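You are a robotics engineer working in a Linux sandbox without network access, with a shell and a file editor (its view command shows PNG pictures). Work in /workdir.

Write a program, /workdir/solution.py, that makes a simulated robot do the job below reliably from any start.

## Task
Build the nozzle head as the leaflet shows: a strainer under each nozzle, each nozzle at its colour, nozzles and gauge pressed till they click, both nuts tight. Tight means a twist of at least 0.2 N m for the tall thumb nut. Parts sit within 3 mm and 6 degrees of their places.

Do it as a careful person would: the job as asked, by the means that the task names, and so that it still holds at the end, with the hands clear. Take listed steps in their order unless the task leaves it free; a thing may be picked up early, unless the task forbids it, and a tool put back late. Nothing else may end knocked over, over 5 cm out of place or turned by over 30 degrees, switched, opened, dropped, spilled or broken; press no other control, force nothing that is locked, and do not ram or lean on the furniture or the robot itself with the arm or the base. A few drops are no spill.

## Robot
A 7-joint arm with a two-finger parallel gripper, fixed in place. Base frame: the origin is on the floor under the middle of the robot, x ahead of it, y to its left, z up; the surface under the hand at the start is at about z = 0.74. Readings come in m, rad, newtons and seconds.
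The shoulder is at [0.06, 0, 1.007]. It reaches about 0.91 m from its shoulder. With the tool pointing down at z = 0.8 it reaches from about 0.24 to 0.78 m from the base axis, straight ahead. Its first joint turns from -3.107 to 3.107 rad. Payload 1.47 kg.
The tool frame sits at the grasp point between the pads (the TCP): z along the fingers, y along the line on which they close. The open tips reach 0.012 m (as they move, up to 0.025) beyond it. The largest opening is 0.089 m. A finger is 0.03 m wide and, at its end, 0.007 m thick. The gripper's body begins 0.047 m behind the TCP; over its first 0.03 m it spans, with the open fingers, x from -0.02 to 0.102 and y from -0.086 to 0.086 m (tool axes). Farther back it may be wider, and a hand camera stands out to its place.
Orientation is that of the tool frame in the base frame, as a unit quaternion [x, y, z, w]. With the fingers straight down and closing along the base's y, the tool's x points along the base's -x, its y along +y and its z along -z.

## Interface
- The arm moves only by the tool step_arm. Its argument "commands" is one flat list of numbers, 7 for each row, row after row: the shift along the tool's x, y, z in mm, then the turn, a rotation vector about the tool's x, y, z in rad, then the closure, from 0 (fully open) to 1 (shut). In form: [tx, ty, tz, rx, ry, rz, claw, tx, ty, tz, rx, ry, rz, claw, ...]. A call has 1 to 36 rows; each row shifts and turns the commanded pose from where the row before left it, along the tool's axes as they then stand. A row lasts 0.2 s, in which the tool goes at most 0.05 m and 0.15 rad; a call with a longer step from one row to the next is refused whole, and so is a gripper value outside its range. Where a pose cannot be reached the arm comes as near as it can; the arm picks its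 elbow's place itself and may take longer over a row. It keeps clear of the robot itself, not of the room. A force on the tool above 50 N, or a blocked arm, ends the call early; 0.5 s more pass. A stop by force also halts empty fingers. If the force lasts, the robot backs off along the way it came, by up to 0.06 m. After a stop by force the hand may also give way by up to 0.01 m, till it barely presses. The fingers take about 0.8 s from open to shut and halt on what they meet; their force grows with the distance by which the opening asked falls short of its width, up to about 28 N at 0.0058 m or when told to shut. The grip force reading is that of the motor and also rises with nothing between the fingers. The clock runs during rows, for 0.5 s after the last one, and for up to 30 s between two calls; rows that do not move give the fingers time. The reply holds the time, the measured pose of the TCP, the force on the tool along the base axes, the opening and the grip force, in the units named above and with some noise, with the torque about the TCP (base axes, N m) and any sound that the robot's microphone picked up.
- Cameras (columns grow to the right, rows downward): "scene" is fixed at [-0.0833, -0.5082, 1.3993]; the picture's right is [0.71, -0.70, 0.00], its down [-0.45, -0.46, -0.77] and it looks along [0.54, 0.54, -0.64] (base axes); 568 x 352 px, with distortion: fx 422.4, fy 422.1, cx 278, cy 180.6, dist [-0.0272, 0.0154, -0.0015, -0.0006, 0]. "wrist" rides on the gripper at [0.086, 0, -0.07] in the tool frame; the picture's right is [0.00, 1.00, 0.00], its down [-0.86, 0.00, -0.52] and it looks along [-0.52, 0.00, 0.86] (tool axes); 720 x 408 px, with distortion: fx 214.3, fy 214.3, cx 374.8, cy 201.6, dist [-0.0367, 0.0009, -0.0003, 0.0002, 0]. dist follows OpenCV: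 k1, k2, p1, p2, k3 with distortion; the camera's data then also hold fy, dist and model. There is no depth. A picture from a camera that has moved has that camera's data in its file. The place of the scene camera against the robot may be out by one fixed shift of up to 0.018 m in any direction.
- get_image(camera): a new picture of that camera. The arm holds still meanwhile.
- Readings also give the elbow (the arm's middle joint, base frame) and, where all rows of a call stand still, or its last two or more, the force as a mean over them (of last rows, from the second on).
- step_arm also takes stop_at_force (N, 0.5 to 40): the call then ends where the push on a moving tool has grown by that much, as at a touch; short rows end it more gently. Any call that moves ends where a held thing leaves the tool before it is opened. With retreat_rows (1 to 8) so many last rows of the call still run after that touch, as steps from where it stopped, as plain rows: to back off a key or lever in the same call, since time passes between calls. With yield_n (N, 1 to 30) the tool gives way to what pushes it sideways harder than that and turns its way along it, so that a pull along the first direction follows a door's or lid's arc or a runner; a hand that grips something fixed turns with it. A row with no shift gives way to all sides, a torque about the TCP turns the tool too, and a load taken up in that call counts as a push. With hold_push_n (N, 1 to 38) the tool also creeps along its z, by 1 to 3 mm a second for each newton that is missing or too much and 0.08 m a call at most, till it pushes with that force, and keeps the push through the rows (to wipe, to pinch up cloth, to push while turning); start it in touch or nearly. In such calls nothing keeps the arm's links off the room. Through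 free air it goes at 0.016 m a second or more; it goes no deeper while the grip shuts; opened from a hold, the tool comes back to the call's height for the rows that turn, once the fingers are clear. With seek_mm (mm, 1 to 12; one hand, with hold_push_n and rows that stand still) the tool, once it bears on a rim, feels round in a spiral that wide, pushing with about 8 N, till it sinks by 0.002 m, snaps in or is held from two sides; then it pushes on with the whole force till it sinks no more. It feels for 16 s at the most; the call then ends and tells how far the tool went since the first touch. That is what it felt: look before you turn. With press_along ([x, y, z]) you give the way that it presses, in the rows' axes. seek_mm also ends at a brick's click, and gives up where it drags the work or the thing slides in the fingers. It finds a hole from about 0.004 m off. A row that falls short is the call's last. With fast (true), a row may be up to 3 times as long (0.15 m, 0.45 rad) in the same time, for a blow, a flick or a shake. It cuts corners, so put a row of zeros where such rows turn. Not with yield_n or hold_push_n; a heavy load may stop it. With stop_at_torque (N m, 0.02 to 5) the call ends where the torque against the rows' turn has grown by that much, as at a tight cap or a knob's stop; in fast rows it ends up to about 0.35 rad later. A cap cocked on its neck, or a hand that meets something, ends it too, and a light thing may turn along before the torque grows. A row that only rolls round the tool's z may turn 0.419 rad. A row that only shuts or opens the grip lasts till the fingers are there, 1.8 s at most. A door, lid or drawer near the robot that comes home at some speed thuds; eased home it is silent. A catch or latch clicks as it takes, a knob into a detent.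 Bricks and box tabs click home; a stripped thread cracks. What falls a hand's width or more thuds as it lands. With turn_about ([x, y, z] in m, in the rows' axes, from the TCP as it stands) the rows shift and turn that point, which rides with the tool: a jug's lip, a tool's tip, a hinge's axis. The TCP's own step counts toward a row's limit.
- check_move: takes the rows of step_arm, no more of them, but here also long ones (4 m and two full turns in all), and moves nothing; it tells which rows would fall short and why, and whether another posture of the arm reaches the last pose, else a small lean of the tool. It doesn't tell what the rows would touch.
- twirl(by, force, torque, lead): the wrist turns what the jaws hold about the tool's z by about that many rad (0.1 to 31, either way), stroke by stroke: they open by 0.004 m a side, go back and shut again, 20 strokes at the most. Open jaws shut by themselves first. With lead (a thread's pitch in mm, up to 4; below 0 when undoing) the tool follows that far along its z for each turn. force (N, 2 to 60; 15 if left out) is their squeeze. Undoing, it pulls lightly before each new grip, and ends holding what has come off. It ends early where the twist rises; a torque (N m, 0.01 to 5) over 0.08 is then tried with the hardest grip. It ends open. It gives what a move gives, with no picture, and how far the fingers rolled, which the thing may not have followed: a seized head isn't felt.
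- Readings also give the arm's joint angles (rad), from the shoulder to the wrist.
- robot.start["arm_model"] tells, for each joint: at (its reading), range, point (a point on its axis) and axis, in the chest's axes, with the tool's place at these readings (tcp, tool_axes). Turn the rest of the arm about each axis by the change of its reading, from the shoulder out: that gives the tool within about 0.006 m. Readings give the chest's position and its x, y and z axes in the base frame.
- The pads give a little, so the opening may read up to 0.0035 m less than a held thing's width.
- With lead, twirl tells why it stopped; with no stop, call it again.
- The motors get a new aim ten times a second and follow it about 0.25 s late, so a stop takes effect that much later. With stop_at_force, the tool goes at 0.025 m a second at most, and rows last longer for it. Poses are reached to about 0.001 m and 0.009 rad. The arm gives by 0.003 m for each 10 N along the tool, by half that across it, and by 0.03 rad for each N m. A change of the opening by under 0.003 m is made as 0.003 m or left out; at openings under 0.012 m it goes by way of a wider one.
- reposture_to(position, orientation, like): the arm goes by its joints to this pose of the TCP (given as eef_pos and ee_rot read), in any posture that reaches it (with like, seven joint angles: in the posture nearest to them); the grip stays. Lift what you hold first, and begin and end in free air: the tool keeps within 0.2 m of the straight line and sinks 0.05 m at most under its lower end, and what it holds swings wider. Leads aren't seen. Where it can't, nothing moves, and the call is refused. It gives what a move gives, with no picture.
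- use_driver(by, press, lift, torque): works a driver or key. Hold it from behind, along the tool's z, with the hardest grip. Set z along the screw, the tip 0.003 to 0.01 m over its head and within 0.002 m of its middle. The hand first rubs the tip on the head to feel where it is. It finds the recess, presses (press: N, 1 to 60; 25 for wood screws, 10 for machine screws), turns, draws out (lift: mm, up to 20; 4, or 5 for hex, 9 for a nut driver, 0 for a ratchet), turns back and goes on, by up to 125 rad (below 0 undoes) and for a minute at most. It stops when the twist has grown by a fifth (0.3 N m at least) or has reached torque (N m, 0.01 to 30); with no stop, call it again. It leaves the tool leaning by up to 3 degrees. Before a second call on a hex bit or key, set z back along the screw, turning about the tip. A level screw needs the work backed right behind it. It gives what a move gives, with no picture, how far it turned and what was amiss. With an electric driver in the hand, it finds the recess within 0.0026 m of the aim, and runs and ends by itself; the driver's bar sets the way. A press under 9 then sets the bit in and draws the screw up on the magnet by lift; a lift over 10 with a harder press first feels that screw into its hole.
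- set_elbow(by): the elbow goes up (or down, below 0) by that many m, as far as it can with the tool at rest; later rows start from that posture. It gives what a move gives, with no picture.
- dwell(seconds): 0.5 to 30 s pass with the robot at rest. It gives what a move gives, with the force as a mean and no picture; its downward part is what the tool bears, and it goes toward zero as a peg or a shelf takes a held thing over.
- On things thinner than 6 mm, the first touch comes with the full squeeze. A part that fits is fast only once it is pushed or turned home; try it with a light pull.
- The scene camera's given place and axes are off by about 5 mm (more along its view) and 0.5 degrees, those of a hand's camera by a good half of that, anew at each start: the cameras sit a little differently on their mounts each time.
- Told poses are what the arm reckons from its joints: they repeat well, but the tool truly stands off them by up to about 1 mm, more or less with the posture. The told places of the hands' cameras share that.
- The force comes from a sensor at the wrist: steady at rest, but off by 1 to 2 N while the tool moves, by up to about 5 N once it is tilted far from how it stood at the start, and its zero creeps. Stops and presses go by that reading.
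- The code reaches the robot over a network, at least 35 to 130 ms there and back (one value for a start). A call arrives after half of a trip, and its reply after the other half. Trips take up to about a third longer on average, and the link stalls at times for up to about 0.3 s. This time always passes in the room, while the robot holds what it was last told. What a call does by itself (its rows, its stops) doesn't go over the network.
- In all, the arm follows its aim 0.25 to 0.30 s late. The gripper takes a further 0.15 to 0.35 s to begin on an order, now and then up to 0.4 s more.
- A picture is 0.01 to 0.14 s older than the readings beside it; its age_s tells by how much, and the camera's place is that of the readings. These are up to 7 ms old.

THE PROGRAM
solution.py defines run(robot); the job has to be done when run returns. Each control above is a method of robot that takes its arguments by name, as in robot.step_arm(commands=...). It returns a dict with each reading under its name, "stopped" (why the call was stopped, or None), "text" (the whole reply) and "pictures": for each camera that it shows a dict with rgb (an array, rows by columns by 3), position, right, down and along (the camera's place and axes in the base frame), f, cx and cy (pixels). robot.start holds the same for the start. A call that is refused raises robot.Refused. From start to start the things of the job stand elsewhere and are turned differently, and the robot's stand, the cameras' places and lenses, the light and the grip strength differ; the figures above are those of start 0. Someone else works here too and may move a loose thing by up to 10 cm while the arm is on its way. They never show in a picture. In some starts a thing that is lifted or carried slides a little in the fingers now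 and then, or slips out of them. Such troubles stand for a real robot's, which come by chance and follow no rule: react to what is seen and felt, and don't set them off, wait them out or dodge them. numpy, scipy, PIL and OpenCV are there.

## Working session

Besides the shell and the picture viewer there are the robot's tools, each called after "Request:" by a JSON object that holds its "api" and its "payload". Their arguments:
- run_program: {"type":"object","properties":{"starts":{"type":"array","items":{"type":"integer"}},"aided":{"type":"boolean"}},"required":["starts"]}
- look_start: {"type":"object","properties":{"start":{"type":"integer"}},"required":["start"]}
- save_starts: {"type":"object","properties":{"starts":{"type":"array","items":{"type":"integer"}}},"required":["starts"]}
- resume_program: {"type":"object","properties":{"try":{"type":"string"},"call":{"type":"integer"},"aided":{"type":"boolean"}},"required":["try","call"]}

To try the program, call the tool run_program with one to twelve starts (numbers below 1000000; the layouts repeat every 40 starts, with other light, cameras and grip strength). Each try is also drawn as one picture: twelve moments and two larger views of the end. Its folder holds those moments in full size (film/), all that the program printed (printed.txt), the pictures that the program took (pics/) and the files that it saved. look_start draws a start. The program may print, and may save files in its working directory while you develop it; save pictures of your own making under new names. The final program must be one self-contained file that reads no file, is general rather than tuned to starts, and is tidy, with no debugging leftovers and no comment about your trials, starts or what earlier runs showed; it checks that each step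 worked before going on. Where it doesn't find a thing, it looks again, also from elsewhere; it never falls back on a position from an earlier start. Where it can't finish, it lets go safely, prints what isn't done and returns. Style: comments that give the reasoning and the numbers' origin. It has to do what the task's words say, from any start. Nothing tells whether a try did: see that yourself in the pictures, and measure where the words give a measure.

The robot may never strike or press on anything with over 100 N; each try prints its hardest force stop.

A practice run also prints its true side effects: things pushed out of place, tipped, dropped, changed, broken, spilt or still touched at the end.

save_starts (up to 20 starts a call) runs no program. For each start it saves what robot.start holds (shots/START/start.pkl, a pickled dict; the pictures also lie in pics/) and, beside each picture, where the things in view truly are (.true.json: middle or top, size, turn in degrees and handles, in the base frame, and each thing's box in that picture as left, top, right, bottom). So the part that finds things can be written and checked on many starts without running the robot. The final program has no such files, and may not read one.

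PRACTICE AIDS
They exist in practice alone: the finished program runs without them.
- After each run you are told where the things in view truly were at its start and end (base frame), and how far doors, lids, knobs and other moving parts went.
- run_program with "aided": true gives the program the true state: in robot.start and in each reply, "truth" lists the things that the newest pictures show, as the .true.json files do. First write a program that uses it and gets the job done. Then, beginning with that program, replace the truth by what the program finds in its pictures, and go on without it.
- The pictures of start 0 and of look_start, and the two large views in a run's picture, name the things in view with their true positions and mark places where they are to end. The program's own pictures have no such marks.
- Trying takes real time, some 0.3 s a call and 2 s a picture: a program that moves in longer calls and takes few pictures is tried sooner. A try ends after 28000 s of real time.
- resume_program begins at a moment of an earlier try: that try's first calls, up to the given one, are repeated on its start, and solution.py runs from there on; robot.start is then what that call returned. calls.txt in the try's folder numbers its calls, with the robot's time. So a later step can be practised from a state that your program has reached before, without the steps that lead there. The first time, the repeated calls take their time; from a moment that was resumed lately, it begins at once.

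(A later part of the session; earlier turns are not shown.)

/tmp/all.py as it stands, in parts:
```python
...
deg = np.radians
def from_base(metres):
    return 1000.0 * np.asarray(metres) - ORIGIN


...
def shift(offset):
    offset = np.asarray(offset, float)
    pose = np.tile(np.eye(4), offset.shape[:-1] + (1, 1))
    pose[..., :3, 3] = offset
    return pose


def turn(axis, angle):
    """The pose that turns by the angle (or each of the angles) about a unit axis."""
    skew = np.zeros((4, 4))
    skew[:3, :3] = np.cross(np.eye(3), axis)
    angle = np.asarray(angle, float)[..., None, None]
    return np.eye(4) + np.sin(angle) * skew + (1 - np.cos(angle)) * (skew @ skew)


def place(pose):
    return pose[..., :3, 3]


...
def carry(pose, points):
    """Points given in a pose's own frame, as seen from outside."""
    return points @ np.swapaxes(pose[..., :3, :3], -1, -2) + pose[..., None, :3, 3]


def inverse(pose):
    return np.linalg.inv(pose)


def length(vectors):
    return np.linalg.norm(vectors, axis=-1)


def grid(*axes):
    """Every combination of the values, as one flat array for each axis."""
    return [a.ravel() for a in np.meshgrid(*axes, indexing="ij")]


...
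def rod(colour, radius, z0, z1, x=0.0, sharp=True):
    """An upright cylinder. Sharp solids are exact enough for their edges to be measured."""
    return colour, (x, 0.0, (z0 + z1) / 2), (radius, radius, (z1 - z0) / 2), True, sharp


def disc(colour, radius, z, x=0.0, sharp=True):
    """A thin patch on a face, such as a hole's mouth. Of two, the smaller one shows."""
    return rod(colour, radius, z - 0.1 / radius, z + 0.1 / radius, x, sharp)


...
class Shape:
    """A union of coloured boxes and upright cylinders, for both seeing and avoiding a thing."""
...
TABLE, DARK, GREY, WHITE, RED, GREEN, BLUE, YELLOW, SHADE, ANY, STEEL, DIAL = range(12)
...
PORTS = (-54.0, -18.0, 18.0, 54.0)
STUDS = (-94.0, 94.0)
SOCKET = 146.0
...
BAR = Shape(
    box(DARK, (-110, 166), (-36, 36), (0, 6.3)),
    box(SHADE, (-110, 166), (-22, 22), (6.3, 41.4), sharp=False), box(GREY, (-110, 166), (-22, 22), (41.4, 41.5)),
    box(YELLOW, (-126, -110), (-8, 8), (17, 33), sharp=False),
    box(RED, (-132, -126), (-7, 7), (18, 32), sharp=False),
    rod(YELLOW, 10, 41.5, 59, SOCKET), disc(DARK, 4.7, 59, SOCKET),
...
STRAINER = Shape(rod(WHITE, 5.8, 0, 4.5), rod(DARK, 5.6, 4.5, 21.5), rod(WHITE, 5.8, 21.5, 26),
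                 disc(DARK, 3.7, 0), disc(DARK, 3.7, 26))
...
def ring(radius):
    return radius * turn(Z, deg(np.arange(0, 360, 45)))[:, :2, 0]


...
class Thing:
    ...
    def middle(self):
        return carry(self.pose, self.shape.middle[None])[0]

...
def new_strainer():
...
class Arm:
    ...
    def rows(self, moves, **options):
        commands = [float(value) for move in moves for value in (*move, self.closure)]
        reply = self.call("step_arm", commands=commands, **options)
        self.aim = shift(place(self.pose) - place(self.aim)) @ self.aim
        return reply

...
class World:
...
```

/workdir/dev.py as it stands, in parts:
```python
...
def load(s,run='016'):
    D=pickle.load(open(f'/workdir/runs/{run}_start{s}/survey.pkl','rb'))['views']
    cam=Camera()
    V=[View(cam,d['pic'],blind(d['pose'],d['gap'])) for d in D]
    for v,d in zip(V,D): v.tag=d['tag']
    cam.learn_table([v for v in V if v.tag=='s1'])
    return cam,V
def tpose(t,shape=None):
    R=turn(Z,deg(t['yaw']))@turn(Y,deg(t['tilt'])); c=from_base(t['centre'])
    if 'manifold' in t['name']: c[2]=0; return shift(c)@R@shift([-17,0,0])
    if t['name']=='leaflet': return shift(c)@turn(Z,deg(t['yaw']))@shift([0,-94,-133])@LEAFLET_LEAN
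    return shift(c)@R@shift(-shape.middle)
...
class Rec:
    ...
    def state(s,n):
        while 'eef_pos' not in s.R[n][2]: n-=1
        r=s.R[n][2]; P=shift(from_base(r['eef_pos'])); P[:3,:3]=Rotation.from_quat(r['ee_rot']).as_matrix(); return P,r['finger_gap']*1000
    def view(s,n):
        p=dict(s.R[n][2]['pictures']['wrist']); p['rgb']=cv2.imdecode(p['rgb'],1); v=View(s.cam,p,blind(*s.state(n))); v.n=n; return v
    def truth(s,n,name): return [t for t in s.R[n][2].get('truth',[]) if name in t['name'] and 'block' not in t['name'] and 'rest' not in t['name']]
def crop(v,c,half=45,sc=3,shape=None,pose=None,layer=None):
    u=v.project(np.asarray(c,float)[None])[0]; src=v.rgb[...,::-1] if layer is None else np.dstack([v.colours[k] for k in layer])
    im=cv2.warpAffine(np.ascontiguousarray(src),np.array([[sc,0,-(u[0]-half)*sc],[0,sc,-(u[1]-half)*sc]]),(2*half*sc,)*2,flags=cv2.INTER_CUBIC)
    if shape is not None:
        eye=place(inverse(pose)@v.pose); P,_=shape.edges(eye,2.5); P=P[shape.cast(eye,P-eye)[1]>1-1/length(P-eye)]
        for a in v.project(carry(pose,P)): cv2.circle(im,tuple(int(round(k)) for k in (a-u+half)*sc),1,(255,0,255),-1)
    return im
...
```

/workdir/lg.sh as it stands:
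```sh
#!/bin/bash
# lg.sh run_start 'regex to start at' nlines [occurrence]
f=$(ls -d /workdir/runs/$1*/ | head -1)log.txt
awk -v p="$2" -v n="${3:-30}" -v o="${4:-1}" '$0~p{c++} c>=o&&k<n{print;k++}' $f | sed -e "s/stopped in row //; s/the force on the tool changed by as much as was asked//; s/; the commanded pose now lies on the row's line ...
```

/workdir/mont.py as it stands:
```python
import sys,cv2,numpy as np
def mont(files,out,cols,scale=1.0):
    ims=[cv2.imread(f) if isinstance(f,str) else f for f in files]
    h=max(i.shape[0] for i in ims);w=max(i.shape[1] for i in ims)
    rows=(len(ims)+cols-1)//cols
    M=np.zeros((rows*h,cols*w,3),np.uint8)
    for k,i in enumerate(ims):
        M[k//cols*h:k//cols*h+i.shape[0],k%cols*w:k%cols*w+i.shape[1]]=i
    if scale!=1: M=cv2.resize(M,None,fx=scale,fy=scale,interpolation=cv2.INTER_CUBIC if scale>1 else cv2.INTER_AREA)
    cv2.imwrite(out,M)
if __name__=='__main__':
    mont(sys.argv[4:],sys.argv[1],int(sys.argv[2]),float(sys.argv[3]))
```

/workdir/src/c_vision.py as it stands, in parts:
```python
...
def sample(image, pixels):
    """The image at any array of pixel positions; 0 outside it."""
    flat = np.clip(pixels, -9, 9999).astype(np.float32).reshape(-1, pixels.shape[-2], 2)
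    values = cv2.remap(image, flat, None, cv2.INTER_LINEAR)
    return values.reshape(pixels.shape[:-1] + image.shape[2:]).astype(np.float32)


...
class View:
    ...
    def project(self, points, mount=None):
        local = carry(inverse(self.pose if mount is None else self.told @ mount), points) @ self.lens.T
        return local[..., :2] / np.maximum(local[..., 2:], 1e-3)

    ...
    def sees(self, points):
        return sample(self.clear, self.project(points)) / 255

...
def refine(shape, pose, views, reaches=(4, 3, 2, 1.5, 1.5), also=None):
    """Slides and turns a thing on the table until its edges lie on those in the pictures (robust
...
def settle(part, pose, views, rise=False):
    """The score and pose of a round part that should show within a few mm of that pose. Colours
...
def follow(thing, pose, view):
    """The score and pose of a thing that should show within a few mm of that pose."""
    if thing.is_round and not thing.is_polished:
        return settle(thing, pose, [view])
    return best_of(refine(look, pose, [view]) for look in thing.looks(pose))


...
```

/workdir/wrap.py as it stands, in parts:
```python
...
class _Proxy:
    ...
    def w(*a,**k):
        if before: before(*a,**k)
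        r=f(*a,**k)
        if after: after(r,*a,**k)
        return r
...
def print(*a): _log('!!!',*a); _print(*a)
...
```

```bash
cd /workdir && for r in 022 024 025; do for d in runs/${r}_start*; do echo "$d: $(grep -h 'has slipped' $d/log.txt | sed 's/.*the \(.*\) has slipped.*/\1/' | tr '\n' ',')"; done; done
```

```text
runs/022_start1: 
runs/022_start2: 
runs/022_start20: 
runs/022_start26: 
runs/022_start27: 
runs/022_start3: blue nozzle,
runs/022_start33: strainer,
runs/022_start35: thumb nut,
runs/022_start39: red nozzle,yellow nozzle,
runs/022_start4: 
runs/022_start5: 
runs/022_start7: 
runs/024_start11: 
runs/024_start20: 
runs/024_start26: thumb nut,
runs/024_start27: 
runs/024_start28: yellow nozzle,
runs/024_start3: 
runs/024_start33: 
runs/024_start35: 
runs/024_start36: 
runs/024_start39: 
runs/024_start5: 
runs/024_start7: thumb nut,
runs/025_start5: blue nozzle,
runs/025_start7: 
```

```bash
cd /workdir && for s in 8 9 10 11 12 13 14 15 16 18 21 22 23; do [ -d runs/026_start$s ] && { echo "== $s"; grep -E 'DROP|!!!' runs/026_start$s/log.txt | sed 's/Trying again: //' | cut -c1-90 | uniq -c -f3 | head -14; }; done
```

```text
== 8
      1 [ 62   122s] DROP strainer f 0.71 [447. 225. 138.]
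      1 [ 64   125s] !!! the strainer has slipped.
      1 [161   298s] DROP strainer f 0.63 [460. 273. 138.]
      1 [163   301s] !!! the strainer has slipped.
      1 [351   624s] DROP blue nozzle f 1.00 [372. 344.  89.]
      1 [353   627s] !!! the blue nozzle has slipped.
      1 [433   751s] DROP keeper plate f 0.78 [401. 201. 158.]
      1 [435   754s] !!! the keeper plate has slipped.
      1 [513   872s] !!! Giving up: the keeper plate is nowhere to be seen.
      1 [515   906s] !!! Not fitted: keeper plate, thumb nut, thumb nut, gauge.
== 9
      1 [107   194s] DROP strainer f 0.44 [363. 144. 119.]
      1 [109   196s] !!! the strainer has slipped.
      1 [261   470s] DROP red nozzle f 0.57 [358. 200. 146.]
      1 [263   473s] !!! the red nozzle has slipped.
      1 [348   611s] DROP green nozzle f 0.70 [305. 160. 151.]
      1 [350   614s] !!! the green nozzle has slipped.
      1 [455   784s] DROP keeper plate f 1.00 [307.  63. 147.]
      1 [457   788s] !!! the keeper plate has slipped.
      1 [540   961s] !!! Giving up: the keeper plate is nowhere to be seen.
      1 [543   982s] !!! Not fitted: keeper plate, thumb nut, thumb nut, gauge.
== 10
      1 [370   631s] DROP keeper plate f 0.78 [427. 453. 157.]
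      1 [372   634s] !!! the keeper plate has slipped.
      8 [385   658s] !!! the keeper plate cannot be reached.
      1 [644  1192s] !!! Giving up: the keeper plate is nowhere to be seen.
      1 [647  1198s] !!! Not fitted: keeper plate, thumb nut, thumb nut, gauge.
== 12
      1 [124   219s] DROP strainer f 1.00 [288. 505. 138.]
      1 [126   221s] !!! the strainer has slipped.
      9 [234   498s] !!! the strainer does not go onto its seat.
      1 [452   978s] !!! Giving up: too many tries have failed.
      1 [460   994s] !!! Not fitted: strainer, strainer, red nozzle, green nozzle, blue nozzle, ye
== 13
      1 [ 59   122s] !!! the strainer is no longer where it was.
      1 [119   220s] DROP strainer f 0.35 [493. 131. 169.]
      1 [121   222s] !!! the strainer has slipped.
      1 [185   341s] DROP strainer f 0.97 [484.  97. 139.]
      1 [187   343s] !!! the strainer has slipped.
     11 [199   385s] !!! the strainer cannot be reached.
      1 [279   559s] !!! Giving up: too many tries have failed.
      1 [281   569s] !!! Not fitted: strainer, red nozzle, green nozzle, blue nozzle, yellow nozzl
== 14
      1 [200   366s] DROP green nozzle f 1.00 [295. 302.  89.]
      1 [202   369s] !!! the green nozzle has slipped.
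      1 [349   620s] DROP keeper plate f 0.25 [552. 274. 139.]
      1 [351   624s] !!! the keeper plate has slipped.
     11 [446   835s] !!! the keeper plate cannot be reached.
      1 [505   924s] !!! Giving up: too many tries have failed.
      1 [507   929s] !!! Not fitted: keeper plate, thumb nut, thumb nut, gauge.
== 15
      1 [344   635s] DROP keeper plate f 0.89 [264. 414. 152.]
      1 [346   638s] !!! the keeper plate has slipped.
      1 [422   774s] !!! Giving up: the keeper plate is nowhere to be seen.
      1 [424   809s] !!! Not fitted: keeper plate, thumb nut, thumb nut, gauge.
== 16
      1 [ 55   114s] DROP strainer f 0.98 [417.  35. 137.]
      1 [ 57   116s] !!! the strainer has slipped.
      6 [250   545s] !!! the strainer cannot be reached.
      1 [508  1259s] !!! Giving up: the strainer is nowhere to be seen.
      1 [511  1268s] !!! Not fitted: strainer, red nozzle, green nozzle, blue nozzle, yellow nozzl
== 18
      1 [133   246s] DROP strainer f 0.19 [395. 391. 180.]
      1 [135   249s] !!! the strainer has slipped.
      6 [291   634s] !!! the strainer cannot be reached.
      1 [458  1060s] !!! Giving up: the strainer is nowhere to be seen.
      1 [461  1069s] !!! Not fitted: strainer, red nozzle, green nozzle, blue nozzle, yellow nozzl
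== 21
      1 [ 62   126s] DROP strainer f 0.89 [357. 396. 132.]
      1 [ 64   130s] !!! the strainer has slipped.
      1 [193   366s] DROP red nozzle f 0.89 [-17. 580.  72.]
      1 [195   368s] !!! the red nozzle has slipped.
      1 [278   515s] DROP blue nozzle f 0.95 [ 84. 548.  84.]
      1 [280   518s] !!! the blue nozzle has slipped.
      1 [342   619s] !!! the yellow nozzle has slipped.
      1 [407   729s] DROP keeper plate f 0.43 [450. 296. 175.]
      1 [409   733s] !!! the keeper plate has slipped.
      1 [553  1315s] !!! The nozzle head is built.
== 22
      1 [108   195s] DROP strainer f 0.35 [374. 187. 202.]
      1 [110   197s] !!! the strainer has slipped.
      1 [471   926s] DROP yellow nozzle f 0.46 [375. 438.  78.]
      1 [473   929s] !!! the yellow nozzle has slipped.
      1 [488   961s] !!! something is in the way to the yellow nozzle.
      1 [556  1077s] DROP keeper plate f 1.00 [386. 203. 147.]
      1 [558  1080s] !!! the keeper plate has slipped.
      1 [637  1207s] !!! Giving up: the keeper plate is nowhere to be seen.
      1 [639  1241s] !!! Not fitted: keeper plate, thumb nut, thumb nut, gauge.
== 23
      1 [ 65   122s] !!! the held thing left the tool; the commanded pose is now the measured one.
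      1 [233   428s] !!! the held thing left the tool; the commanded pose is now the measured one.
      1 [360   641s] DROP keeper plate f 1.00 [389.  94. 147.]
      1 [362   644s] !!! the keeper plate has slipped.
      1 [377   675s] !!! the bar is no longer where it was.
      1 [458   819s] !!! Giving up: the bar is nowhere to be seen.
      1 [460   853s] !!! Not fitted: keeper plate, thumb nut, thumb nut, gauge.
```

```bash
cd /workdir && python - <<'E'
import glob,re
for r in ('022','024','025','026'):
  for d in sorted(glob.glob(f'runs/{r}_start*')):
    cur=None; out=[]; last=''
    for l in open(d+'/log.txt'):
        if '=====' in l: cur=' '.join(l.split('=====')[1].split()[:-1])
        if 'DROP' in l: last='D'
        if '!!!' in l and ('slipped' in l or 'left the tool' in l):
            if last!='D': out.append(cur+('*' if 'left the' in l else ''))
            last=''
    print(d[5:],out)
E
```

```text
022_start1 []
022_start2 []
022_start20 []
022_start26 []
022_start27 []
022_start3 ['blue nozzle']
022_start33 ['strainer']
022_start35 ['thumb nut']
022_start39 ['red nozzle', 'yellow nozzle']
022_start4 []
022_start5 []
022_start7 []
024_start11 []
024_start20 []
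024_start26 ['thumb nut']
024_start27 []
024_start28 ['yellow nozzle']
024_start3 []
024_start33 []
024_start35 []
024_start36 []
024_start39 []
024_start5 []
024_start7 ['thumb nut']
025_start5 ['strainer*', 'blue nozzle', 'yellow nozzle*', 'gauge*']
025_start7 []
026_start10 []
026_start12 []
026_start13 []
026_start14 []
026_start15 []
026_start16 []
026_start18 []
026_start21 ['yellow nozzle']
026_start22 []
026_start23 ['strainer*', 'green nozzle*']
026_start8 []
026_start9 []
```

```bash
cd /workdir && cat t16.py | head -60; W=150 ./lg.sh 026_start13 'DROP strainer f 0.97' 32
```

```text
from dev import *
import sys
class FakeRobot: pass
def setup(s):
    r=FakeRobot(); r.start=pickle.load(open(f'shots/{s}/start.pkl','rb')); arm=Arm(r); w=World(); T=T0[s]
    pool=list(w.parts); clutter=np.ones(w.table.shape,np.uint8)
    for t in T:
        n=t['name']
        if n=='manifold bar': w.bar.pose=tpose(t)
        elif n=='leaflet': w.leaflet.pose=w.easel.pose=tpose(t)
        elif 'block' in n or 'rest' in n:
            P=shift(from_base(t['centre']))@turn(Z,deg(t['yaw'])); h=np.array(t['size'])*500
            cv2.fillConvexPoly(clutter,cv2.convexHull(Chart.cells(carry(P,np.array(list(itertools.product((1,-1),repeat=3)))*h)).astype(np.int32)),0)
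        else:
            for p in pool:
                if p.name in n:
                    t=dict(t); t['tilt']={98:97}.get(t['tilt'],t['tilt']); P=tpose(t,p.shape); 
                    z=p.shape.lowest(P); z=min((0,8,12),key=lambda k:abs(k-z)); p.pose=shift((z-p.shape.lowest(P))*Z)@P; pool.remove(p); break
    w.bare=clutter>0; w.map_clutter(); w.assign_seats(list(NOZZLE_COLOURS))
    return arm,w,Planner(arm,w)
def lean(P): return int(round(np.degrees(np.arctan2(P[2,0],-P[2,2]))))
if __name__=='__main__':
  for s in map(int,sys.argv[1:]):
    arm,w,pl=setup(s); out=[]; t0=time.time()
    for part in w.parts:
        if part.pose is None: continue
        o=part.name[:2]
        if w.easel.pose is not None and w.footprints([w.easel],10)[tuple(Chart.cells(part.middle).round().astype(int)[::-1])]: o+=' EASEL!'
        for k in range(4):
            c,p=pl.plan_fitting(part)
            c2,p2=pl.plan_staging(part) if c>5 else (np.inf,None)
            if c<=c2+3 and p: o+=f' F{c:.1f}({lean(p.pick)})'+'!'*int(c>7); break
            if p2 is None: o+=' NONE!!'; break
            t=np.degrees(np.arccos(np.clip(p2.goal[2,2],-1,1))); o+=f' S{c2:.1f}({lean(p2.pick)},{lean(p2.goal@p2.grip)},t{t:.0f})'+'!'*int(c2>9)
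            part.pose=(p2.goal if p2.goal[2,0]<0 else p2.goal@turn(Z,np.pi)) if t>40 else shift(place(p2.goal)*[1,1,0])@part.rests[0]
        if part in w.nuts and p:
            part.pose=w.bar.pose@part.seat; T=pl.twirling(part)[None]; J,ok=arm.kinematics.solve(T[:1]); J=np.repeat(J,27,0); J[:,6]+=np.linspace(0,5.2,27)
            C,R=pl.body(J,hand_spheres(40)); gap=(w.distance(C,part)-R).min()
            if gap<6 or abs(J[0,6]+2.4)>.3: o+=' sweep%.0f j%.1f!'%(gap,J[0,6])
        part.fitted=True; w.move(w.bar,w.bar.pose); out.append(o)
    print(s,f'{time.time()-t0:.0f}s',' | '.join(out if len(sys.argv)<4 else [o for o in out if '!' in o]),flush=True)
[185 341s] DROP strainer f 0.97 [484. 97. 139.]
[187 343s] !!! Trying again: the strainer has slipped.
[187 343s] recover
[188 344s] ===== strainer 54.0
[192 349s] recognise strainer f0 0.26 at [484. 110. 6.] tilt 90 err [ -8.9 -22.9 -41.2] ttilt 0 dyaw -122.1
[192 349s] recognise strainer f16 0.21 at [485. 104. 17.] tilt 90 err [ -8.3 -29.5 -30.2] ttilt 0 dyaw 148.6
[192 349s] recognise strainer f44 0.14 at [487. 101. 45.] tilt 90 err [ -5.8 -32. -2.2] ttilt 0 dyaw -139.6
[192 349s] sightings strainer [(0.45, 608, 64, 6), (0.31, 457, -46, 6), (0.27, 469, 291, 13), (0.26, 508, 291, 6), (0.25, 464, -26, 6), (0.24, 608, 82
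[199 385s] recognise strainer f0 0.37 at [608. 63. 6.] tilt 90 err [-1.7 0.3 -0.2] ttilt 90 dyaw 87.6
[199 385s] recognise strainer f16 0.25 at [607. 58. 15.] tilt 90 err [-2.9 -5.4 8.6] ttilt 90 dyaw 86.2
[199 385s] recognise strainer f44 0.14 at [615. 63. 50.] tilt 90 err [ 4.9 -0.3 44.3] ttilt 90 dyaw -176.1
[199 385s] refresh
[199 385s] plan_fitting inf None
[199 385s] plan_staging inf None
[199 385s] SHOVE strainer
[199 385s] !!! Trying again: the strainer cannot be reached.
[199 385s] recover
[200 392s] ===== strainer 54.0
[207 404s] recognise strainer f0 0.46 at [607. 63. 6.] tilt 90 err [-2.6 0.3 -0.2] ttilt 90 dyaw -91.8
[207 404s] recognise strainer f16 0.32 at [606. 71. 19.] tilt 90 err [-3.9 8.2 12.6] ttilt 90 dyaw -94.8
[207 404s] recognise strainer f44 -0.01 at [606. 69. 45.] tilt 90 err [-3.6 6.5 38.6] ttilt 90 dyaw 169.1
[207 404s] refresh
[207 404s] plan_fitting inf None
[207 404s] plan_staging inf None
[207 404s] SHOVE strainer
[207 404s] !!! Trying again: the strainer cannot be reached.
[207 404s] recover
[208 412s] ===== strainer 54.0
[215 422s] recognise strainer f0 0.47 at [608. 64. 6.] tilt 90 err [-2.3 1.4 -0.2] ttilt 90 dyaw -93.8
[215 422s] recognise strainer f16 0.33 at [606. 73. 20.] tilt 90 err [-4. 9.7 13.6] ttilt 90 dyaw -97.1
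[215 422s] recognise strainer f44 0.10 at [624. 71. 48.] tilt 90 err [14.5 7.8 42.3] ttilt 90 dyaw -38.6
[215 422s] refresh
```

```bash
cd /workdir && W=150 ./lg.sh 026_start16 'DROP strainer' 14; echo ...; W=150 ./lg.sh 026_start16 'cannot be reached' 24;  ls runs/026_start13 runs/026_start13/film | head -40
```

```text
[ 55 114s] DROP strainer f 0.98 [417. 35. 137.]
[ 57 116s] !!! Trying again: the strainer has slipped.
[ 57 116s] recover
[ 58 117s] ===== strainer -54.0
[ 62 121s] recognise strainer f0 0.28 at [414. 33. 21.] tilt 0 err [ 11. 4.6 -31. ] ttilt 113
[ 62 121s] recognise strainer f16 0.18 at [420. 38. 22.] tilt 90 err [ 17. 10.3 -30. ] ttilt 113 dyaw -99.8
[ 62 121s] recognise strainer f44 0.11 at [412. 29. 45.] tilt 90 err [ 8.9 1. -6.7] ttilt 113 dyaw -126.9
[ 62 121s] sightings strainer [(0.54, 391, 241, 21), (0.33, 464, -474, 21), (0.3, 485, -475, 21), (0.29, 210, -145, 6), (0.25, 369, 267, 6), (0.23, 21
[ 66 153s] recognise strainer f0 0.62 at [385. 249. 13.] tilt 0 err [-0.2 -1. 0. ] ttilt 0
[ 66 153s] refresh
[ 66 153s] recognise strainer f0 0.62 at [385. 249. 13.] tilt 0 err [-0.3 -0.8 0. ] ttilt 0
[ 66 153s] sightings strainer [(0.44, 188, 403, 6), (0.39, 526, 406, 21), (0.37, 389, -336, 21), (0.36, 339, -258, 21), (0.24, 567, 262, 6), (0.22, 55
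[ 66 153s] plan_fitting 3.0 (0, 0)
[ 69 170s] follow strainer 0.68 moved [-0.5 0. 0. ] at [384. 249. 13.] tilt 0 err [-0.7 -1. 0. ] ttilt 0
...
[250 545s] !!! Trying again: the strainer cannot be reached.
[250 545s] recover
[251 552s] ===== strainer 54.0
[255 556s] recognise strainer f0 0.32 at [810. 327. 6.] tilt 90 err [395.9 295.4 -41.2] ttilt 0 dyaw -22.7
[255 556s] recognise strainer f16 0.29 at [804. 326. 25.] tilt 90 err [389.7 294. -22. ] ttilt 0 dyaw 158.9
[255 556s] recognise strainer f44 0.37 at [795. 325. 51.] tilt 90 err [381.3 293.2 3.5] ttilt 0 dyaw 160.5
[255 556s] refresh
[255 556s] plan_fitting inf None
[255 556s] plan_staging inf None
[255 556s] SHOVE strainer
[255 556s] !!! Trying again: the strainer cannot be reached.
[255 556s] recover
[256 563s] ===== strainer 54.0
[260 567s] recognise strainer f0 0.27 at [805. 335. 6.] tilt 90 err [391.2 303.1 -41.2] ttilt 0 dyaw -109.1
[260 567s] recognise strainer f16 0.23 at [805. 326. 23.] tilt 90 err [390.9 294.3 -24.4] ttilt 0 dyaw 160.9
[260 567s] recognise strainer f44 0.35 at [800. 332. 52.] tilt 90 err [386.1 299.9 5. ] ttilt 0 dyaw -108.2
[260 567s] sightings strainer [(0.37, 815, 335, 6), (0.36, 816, 366, 6), (0.22, 635, 592, 6)]
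[264 592s] recognise strainer f0 0.32 at [814. 333. 6.] tilt 90 err [400.4 300.8 -41.2] ttilt 0 dyaw 73.0
[264 592s] recognise strainer f16 0.22 at [810. 332. 21.] tilt 90 err [396. 300.1 -26.4] ttilt 0 dyaw 73.5
[264 592s] recognise strainer f44 0.20 at [821. 332. 45.] tilt 90 err [407. 300. -1.7] ttilt 0 dyaw 72.2
[268 600s] recognise strainer f0 0.28 at [813. 354. 6.] tilt 90 err [399.4 322.2 -41.2] ttilt 0 dyaw 58.0
[268 600s] recognise strainer f16 0.22 at [808. 355. 23.] tilt 90 err [394.4 322.8 -24.2] ttilt 0 dyaw 72.3
[268 600s] recognise strainer f44 0.16 at [833. 358. 54.] tilt 90 err [418.7 326.4 7. ] ttilt 0 dyaw 71.0
[268 600s] sightings strainer [(0.28, 811, 363, 19), (0.28, 810, 334, 21)]
runs/026_start13:
calls.txt
film
film.png
log.txt
pics
printed.txt
rec.pkl
solution.py

runs/026_start13/film:
00_0s.png
01_17s.png
02_57s.png
03_104s.png
04_141s.png
05_166s.png
06_208s.png
07_263s.png
08_328s.png
09_397s.png
10_493s.png
11_569s.png
```

```bash
cd /workdir && cat > t60.py <<'E'
from dev import *
ims=[]
for run,n,name in (('026_start13',207,'strainer'),('026_start16',62,'strainer'),('026_start10',385,'plate'),('026_start14',446,'plate'),('026_start23',377,'plate'),('026_start18',291,'strainer')):
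    r=Rec(run); ps=[p for p in r.pics if p<=n][-2:]
    row=[cv2.resize(r.view(p).rgb[...,::-1],None,fx=.75,fy=.75) for p in ps]
    ims.append(np.hstack(row))
    print(run,[(np.round(from_base(t['centre'])).tolist(),t['tilt'],t['yaw']) for t in r.truth(ps[-1],name)],[(np.round(from_base(t['centre'])).tolist(),t['yaw']) for t in r.truth(ps[-1],'manifold')+r.truth(ps[-1],'leaflet')])
cv2.imwrite('/tmp/a.png',np.vstack(ims[:3])); cv2.imwrite('/tmp/b.png',np.vstack(ims[3:]))
E
export OMP_NUM_THREADS=1 OPENBLAS_NUM_THREADS=1; python t60.py
```

```text
026_start13 [([610.0, 63.0, 6.0], 90, 21.0), ([499.0, 168.0, 47.0], 0, 53.0), ([505.0, 204.0, 47.0], 0, 115.0), ([493.0, 133.0, 47.0], 0, 24.0)] [([493.0, 134.0, 36.0], -99.0), ([703.0, 141.0, 133.0], -81.0)]
026_start16 [([540.0, 414.0, 13.0], 0, -97.0), ([385.0, 250.0, 13.0], 0, 131.0), ([403.0, 28.0, 52.0], 113, -42.0), ([535.0, 264.0, 13.0], 0, 23.0)] [([358.0, -12.0, 36.0], -142.0), ([637.0, -16.0, 133.0], -92.0)]
026_start10 [([471.0, 487.0, 4.0], 180, -39.0)] [([351.0, 504.0, 36.0], 138.0), ([523.0, 639.0, 133.0], -51.0)]
026_start14 [([555.0, 281.0, 12.0], 26, -50.0)] [([368.0, 404.0, 36.0], -44.0), ([540.0, 572.0, 133.0], -43.0)]
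026_start23 [([389.0, 91.0, 72.0], 12, 0.0)] [([405.0, 94.0, 36.0], -3.0), ([703.0, 38.0, 133.0], -97.0)]
026_start18 [([391.0, 388.0, 47.0], 0, -154.0), ([372.0, 458.0, 47.0], 0, 75.0), ([362.0, 492.0, 47.0], 0, 29.0), ([381.0, 423.0, 47.0], 0, 15.0)] [([381.0, 424.0, 36.0], -74.0), ([542.0, 611.0, 133.0], -46.0)]
```

View /tmp/a.png

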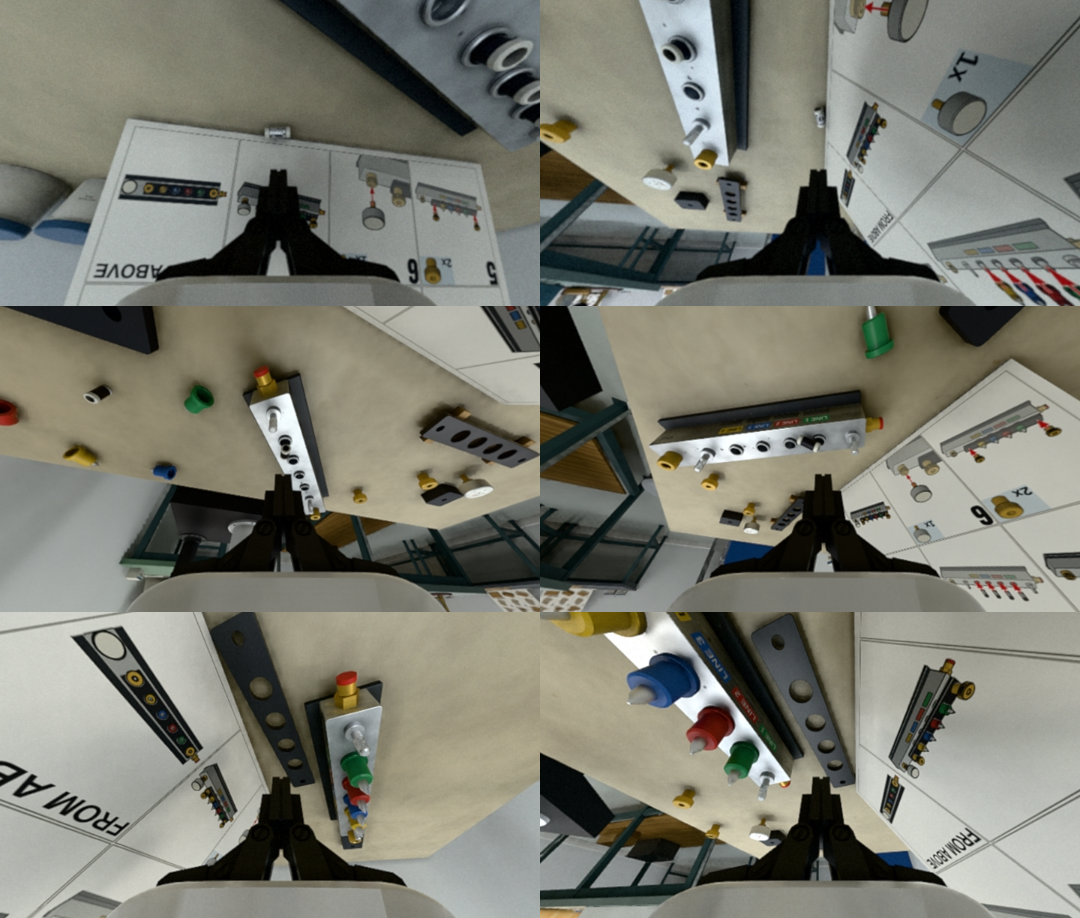

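View /tmp/b.png

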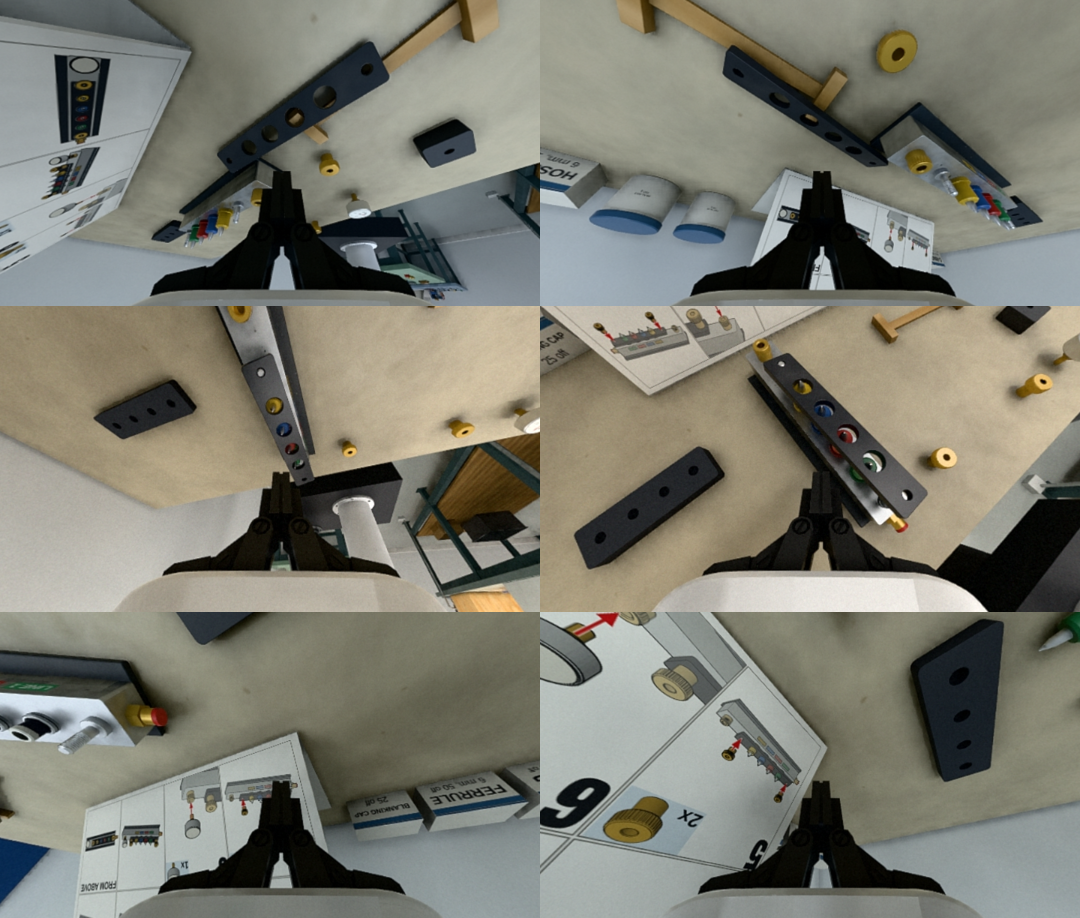

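```bash
cd /workdir && cat > t61.py <<'E'
from dev import *
r=Rec('026_start16'); ps=[p for p in r.pics if 57<p<=62]; V=[r.view(p) for p in ps]
t=[t for t in r.truth(ps[-1],'strainer') if t['tilt']==113][0]; s=new_strainer(); P=tpose(t,s.shape)
print(settle(s,P,V,True)[0],[settle(s,P,[v],True)[0] for v in V])
for tl in (90,70,110):
    print(tl,settle(s,shift(from_base(t['centre']))@turn(Z,deg(t['yaw']))@turn(Y,deg(tl))@shift(-s.shape.middle),V,True)[0])
ims=[crop(v,from_base(t['centre']),35,5,s.shape,P) for v in V]+[crop(v,from_base(t['centre']),35,5,layer=(DARK,WHITE,TABLE)) for v in V]
cv2.imwrite('/tmp/a.png',np.hstack(ims))
# false positives on empty ports
for run in ('026_start16','026_start8','026_start9','026_start10','026_start14','026_start22'):
    r=Rec(run); out=[]
    for n in r.pics[10:60]:
        b=r.truth(n,'manifold')
        if not b: continue
        B=tpose(b[0]); v=r.view(n)
        if length(place(v.pose)-place(B))>260: continue
        for x in PORTS:
            seat=B@shift([x,0,34])
            if v.sees(carry(seat,s.shape.frame)).mean()<.9: continue
            occ=any(length(from_base(t['centre'])-place(seat))<30 for t in r.truth(n,'strainer'))
            sc=[follow(s,shift(h*Z)@seat,v) for h in (0,4,8,12)]
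            sc=[a*(length((place(p)-place(seat))[:2])<2.5) for a,p in sc]
            out.append((occ,sc[0],max(sc[1:])))
    out=np.array(out); e=out[out[:,0]==0]; o=out[out[:,0]==1]
    print(run,'empty',len(e),np.sort(e[:,1])[-4:],np.sort(e[:,2])[-4:],'occ',len(o),np.sort(o[:,1])[:6])
E
export OMP_NUM_THREADS=1 OPENBLAS_NUM_THREADS=1; python t61.py
```

```text
0.19615793469558834 [np.float64(0.23314222544720367), np.float64(0.21067244204441044)]
90 0.2297122142426284
70 0.21576128759421406
110 0.2067454796376905
026_start16 empty 32 [0.27 0.27 0.29 0.3 ] [0.34 0.34 0.35 0.38] occ 16 [0.   0.   0.   0.14 0.17 0.27]
026_start8 empty 51 [0.3  0.31 0.33 0.34] [0.34 0.34 0.34 0.36] occ 20 [0.   0.37 0.38 0.38 0.38 0.39]
026_start9 empty 40 [0.31 0.32 0.33 0.34] [0.34 0.34 0.34 0.34] occ 28 [0.31 0.31 0.33 0.33 0.35 0.35]
026_start10 empty 28 [0.19 0.19 0.2  0.29] [0.34 0.35 0.35 0.35] occ 36 [0. 0. 0. 0. 0. 0.]
026_start14 empty 37 [0.21 0.23 0.24 0.27] [0.37 0.37 0.37 0.38] occ 33 [0. 0. 0. 0. 0. 0.]
026_start22 empty 37 [0.23 0.24 0.24 0.27] [0.35 0.35 0.35 0.37] occ 9 [0.35 0.37 0.37 0.46 0.51 0.58]
```

View /tmp/a.png

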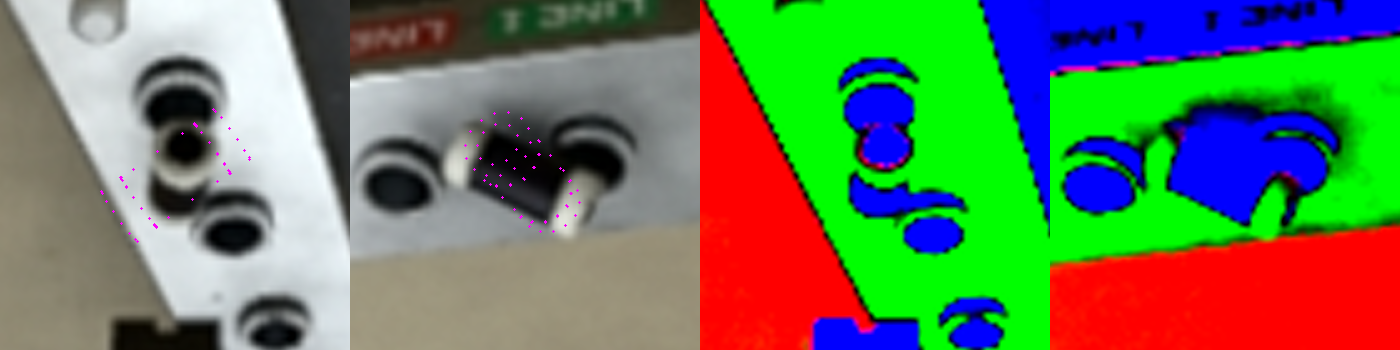

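```bash
cd /workdir && cat > t62.py <<'E'
from dev import *
import sys
# labelled set of seat views
out=[]
for d in sorted(glob.glob('runs/02[456]_start*')):
    run=d[5:]; r=Rec(run); w=World(); rng=np.random.default_rng(0)
    for n in r.pics[10:]:
        b=r.truth(n,'manifold')
        if not b: continue
        B=tpose(b[0]); P,g=r.state(n)
        if length(place(P)-place(B))>260: continue
        T=r.R[n][2]['truth']; loc=lambda t:carry(inverse(B),from_base(t['centre'])[None])[0]
        def on(name,x): 
            return [loc(t)[2] for t in r.truth(n,name) if length(loc(t)[:2]-[x,0])<8 and loc(t)[2]<100]
        v=None
        for kind,xs in (('strainer',PORTS),('thumb',STUDS),('gauge',[SOCKET]),('plate',[0])):
            for x in xs:
                if kind=='strainer' and on('nozzle',x): continue
                if kind in('thumb','gauge') and not on('plate',0): continue
                if kind=='plate' and not all(on('nozzle',k) for k in PORTS): continue
                if length((place(P)-place(B@shift([x,0,0])))[:2])>70: continue
                v=v or r.view(n)
                if v.sees(carry(B,np.array([[x,0,z] for z in (46,60,70)],float))).min()<.9: continue
                out.append((run,n,kind,x,(on(kind,x) or [None])[0],B))
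pickle.dump(out,open('seats.pkl','wb'))
import collections; print(collections.Counter((o[2],o[4] is not None) for o in out))
E
export OMP_NUM_THREADS=1 OPENBLAS_NUM_THREADS=1; time python t62.py
```

```text
Counter({('strainer', False): 698, ('strainer', True): 605, ('thumb', True): 89, ('gauge', False): 70, ('plate', True): 36, ('thumb', False): 34, ('plate', False): 31, ('gauge', True): 11})
real	0m47.992s
user	0m52.498s
sys	0m2.211s
```

```bash
cd /workdir && cat > t63.py <<'E'
from dev import *
S=pickle.load(open('seats.pkl','rb')); w=World(); rows=[]; R={}
MOUTH=Shape(rod(ANY,5.8,0,26,sharp=False),disc(WHITE,5.8,26,sharp=False),disc(DARK,3.7,26))
PORT=Shape(*[s for s in BAR.solids])
last=None
for run,n,kind,x,z,B in S:
    if kind!='strainer': continue
    if run not in R: R={run:Rec(run)}
    r=R[run]
    if last!=(run,n): v=r.view(n); bs,Bf=follow(w.bar,B,v); last=run,n
    if bs<.3: continue
    s=w.strainers[0]; seat=Bf@shift([x,0,34]); o=[]
    for h in (0,4,8,12):
        p=shift(h*Z)@seat
        a,pa=follow(s,p,v); b,pb=refine(MOUTH,p,[v],(2,1.5,1.5)); c,pc=refine(STRAINER,p,[v],(2,1.5,1.5))
        ring_=carry(p,np.c_[ring(4.75),np.full(8,26)]); hole=carry(p,np.c_[ring(2),np.full(8,26)])
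        g=v.rgb.mean(2).astype(np.float32)
        best=-9
        for dx,dy in zip(*grid(np.arange(-1.5,1.6,.5),np.arange(-1.5,1.6,.5))):
            m=np.array([dx,dy,0]); best=max(best,np.log((sample(g,v.project(ring_+m))+4)/(sample(g,v.project(hole+m))+4)).min())
        o.append([a*(length((place(pa)-place(seat))[:2])<2.5),b*(length((place(pb)-place(seat))[:2])<2),c*(length((place(pc)-place(seat))[:2])<2),best])
    rows.append((run,n,x,z,np.array(o)))
pickle.dump(rows,open('/tmp/rows.pkl','wb'))
e=np.array([r[4] for r in rows if r[3] is None]); o=np.array([r[4] for r in rows if r[3] is not None and abs(r[3]-47)<1.5])
print(len(e),len(o))
for k,name in enumerate(('colour','mouth','edges','ring')):
    print(name,'empty h0',np.percentile(e[:,0,k],[50,90,99,100]),'empty any',np.percentile(e[:,:,k].max(1),[50,90,99,100]),'occ',np.percentile(o[:,0,k],[0,1,5,10,50]))
E
export OMP_NUM_THREADS=1 OPENBLAS_NUM_THREADS=1; time python t63.py
```

```text
675 533
colour empty h0 [0.   0.19 0.26 0.35] empty any [0.29 0.35 0.38 0.38] occ [0.   0.   0.23 0.36 0.46]
mouth empty h0 [0.   0.1  0.26 0.37] empty any [0.02 0.16 0.27 0.37] occ [0.   0.   0.08 0.31 0.48]
edges empty h0 [0.18 0.26 0.35 0.48] empty any [0.33 0.37 0.42 0.48] occ [0.   0.   0.2  0.26 0.45]
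ring empty h0 [-0.05  0.01  0.19  1.51] empty any [-0.    0.04  0.31  1.51] occ [-0.42 -0.23  0.61  1.07  2.14]
real	6m54.249s
user	6m57.152s
sys	0m1.964s
```

```bash
cd /workdir && cat > t64.py <<'E'
from dev import *
rows=pickle.load(open('/tmp/rows.pkl','rb')); S={(a,b,d):f for a,b,c,d,e,f in pickle.load(open('seats.pkl','rb')) if c=='strainer'}
bad=[r for r in rows if r[3] is None and r[4][:,3].max()>.3]+[r for r in rows if r[3] is not None and abs(r[3]-47)<1.5 and r[4][0,3]<.7]
ims=[];R={}
for run,n,x,z,o in bad[:40]:
    if run not in R: R={run:Rec(run)}
    v=R[run].view(n); im=crop(v,carry(S[run,n,x],np.array([[x,0,55.]]))[0],25,3)
    cv2.putText(im,f"{'E' if z is None else 'O'} {o[:,3].max() if z is None else o[0,3]:.2f}",(2,14),0,.5,(0,255,255),1); cv2.putText(im,f"{run[1:3]}/{run[9:]} {n}",(2,144),0,.45,(0,255,255),1); ims.append(im)
while len(ims)%8: ims.append(0*ims[0])
cv2.imwrite('/tmp/a.png',np.vstack([np.hstack(ims[i:i+8]) for i in range(0,len(ims),8)])); print(len(bad))
E
export OMP_NUM_THREADS=1 OPENBLAS_NUM_THREADS=1; python t64.py
```

```text
34
```

View /tmp/a.png

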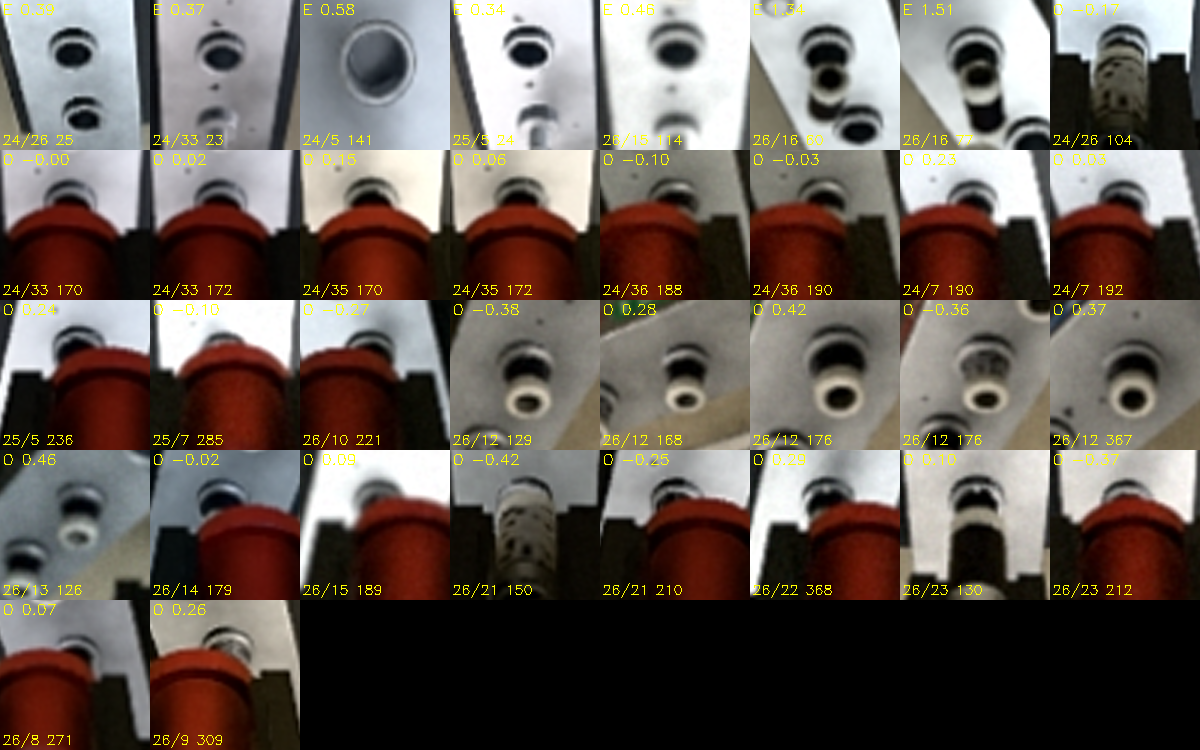

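```bash
cd /workdir && cat > t65.py <<'E'
from dev import *
S=pickle.load(open('seats.pkl','rb')); w=World(); R={}; rows={}
for run,n,kind,x,z,B in S:
    if kind=='strainer': continue
    if run not in R: R={run:Rec(run)}
    r=R[run]; v=r.view(n); bs,Bf=follow(w.bar,B,v)
    p={'thumb':w.nuts[0],'gauge':w.gauge,'plate':w.plate}[kind]; seat=Bf@shift([x,0,p.seat_z])
    sc=[follow(p,shift(h*Z)@seat,v) for h in np.arange(0,p.entry+3,4)]
    sc=np.array([a*(length((place(q)-place(seat))[:2])<2.5) for a,q in sc])
    rows.setdefault((kind,z is not None),[]).append((round(float(sc.max()),2),round(float(sc[0]),2),run,n,z and round(z-p.seat_z-p.shape.middle[2])))
for k,v in rows.items():
    v=sorted(v,reverse=not k[1]); print(k,len(v),'median',v[len(v)//2][0],v[:7])
E
export OMP_NUM_THREADS=1 OPENBLAS_NUM_THREADS=1; time python t65.py
```

```text
('plate', False) 31 median 0.08 [(0.23, 0.0, '026_start10', 467, None), (0.22, 0.12, '026_start10', 423, None), (0.22, 0.0, '026_start10', 617, None), (0.14, 0.14, '026_start14', 388, None), (0.13, 0.07, '026_start23', 359, None), (0.11, 0.08, '024_start11', 325, None), (0.11, 0.07, '024_start27', 326, None)]
('plate', True) 36 median 0.25 [(0.05, 0.0, '024_start36', 619, 0), (0.09, 0.09, '026_start8', 438, 1), (0.1, 0.0, '026_start8', 488, 1), (0.11, 0.07, '025_start5', 687, 0), (0.14, 0.14, '024_start28', 454, 0), (0.14, 0.14, '026_start22', 565, 0), (0.14, 0.14, '026_start8', 452, 1)]
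('thumb', False) 34 median -0.0 [(0.09, 0.0, '026_start15', 396, None), (0.08, 0.0, '026_start15', 358, None), (0.03, 0.0, '026_start9', 478, None), (0.02, 0.0, '026_start23', 373, None), (0.0, 0.0, '026_start9', 515, None), (0.0, 0.0, '026_start8', 488, None), (0.0, 0.0, '026_start8', 450, None)]
('thumb', True) 89 median 0.73 [(0.0, 0.0, '025_start5', 581, 0), (0.22, 0.22, '026_start21', 537, 0), (0.48, 0.48, '024_start27', 409, 0), (0.51, 0.0, '025_start7', 488, 8), (0.51, 0.51, '024_start36', 506, 0), (0.58, 0.58, '024_start27', 386, 0), (0.59, 0.59, '024_start36', 579, 0)]
('gauge', False) 70 median 0.09 [(0.41, 0.33, '025_start5', 765, None), (0.4, 0.0, '024_start20', 430, None), (0.39, 0.34, '024_start28', 512, None), (0.39, 0.0, '024_start28', 449, None), (0.33, 0.31, '024_start26', 428, None), (0.31, 0.31, '025_start5', 545, None), (0.29, 0.29, '025_start5', 539, None)]
('gauge', True) 11 median 0.64 [(0.51, 0.51, '025_start5', 772, 1), (0.54, 0.54, '024_start11', 428, 1), (0.57, 0.57, '024_start27', 415, 1), (0.58, 0.58, '024_start39', 383, 1), (0.59, 0.59, '024_start20', 435, 1), (0.64, 0.64, '024_start33', 464, 1), (0.67, 0.67, '026_start21', 544, 1)]
real	1m29.398s
user	1m31.185s
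sys	0m1.131s
```

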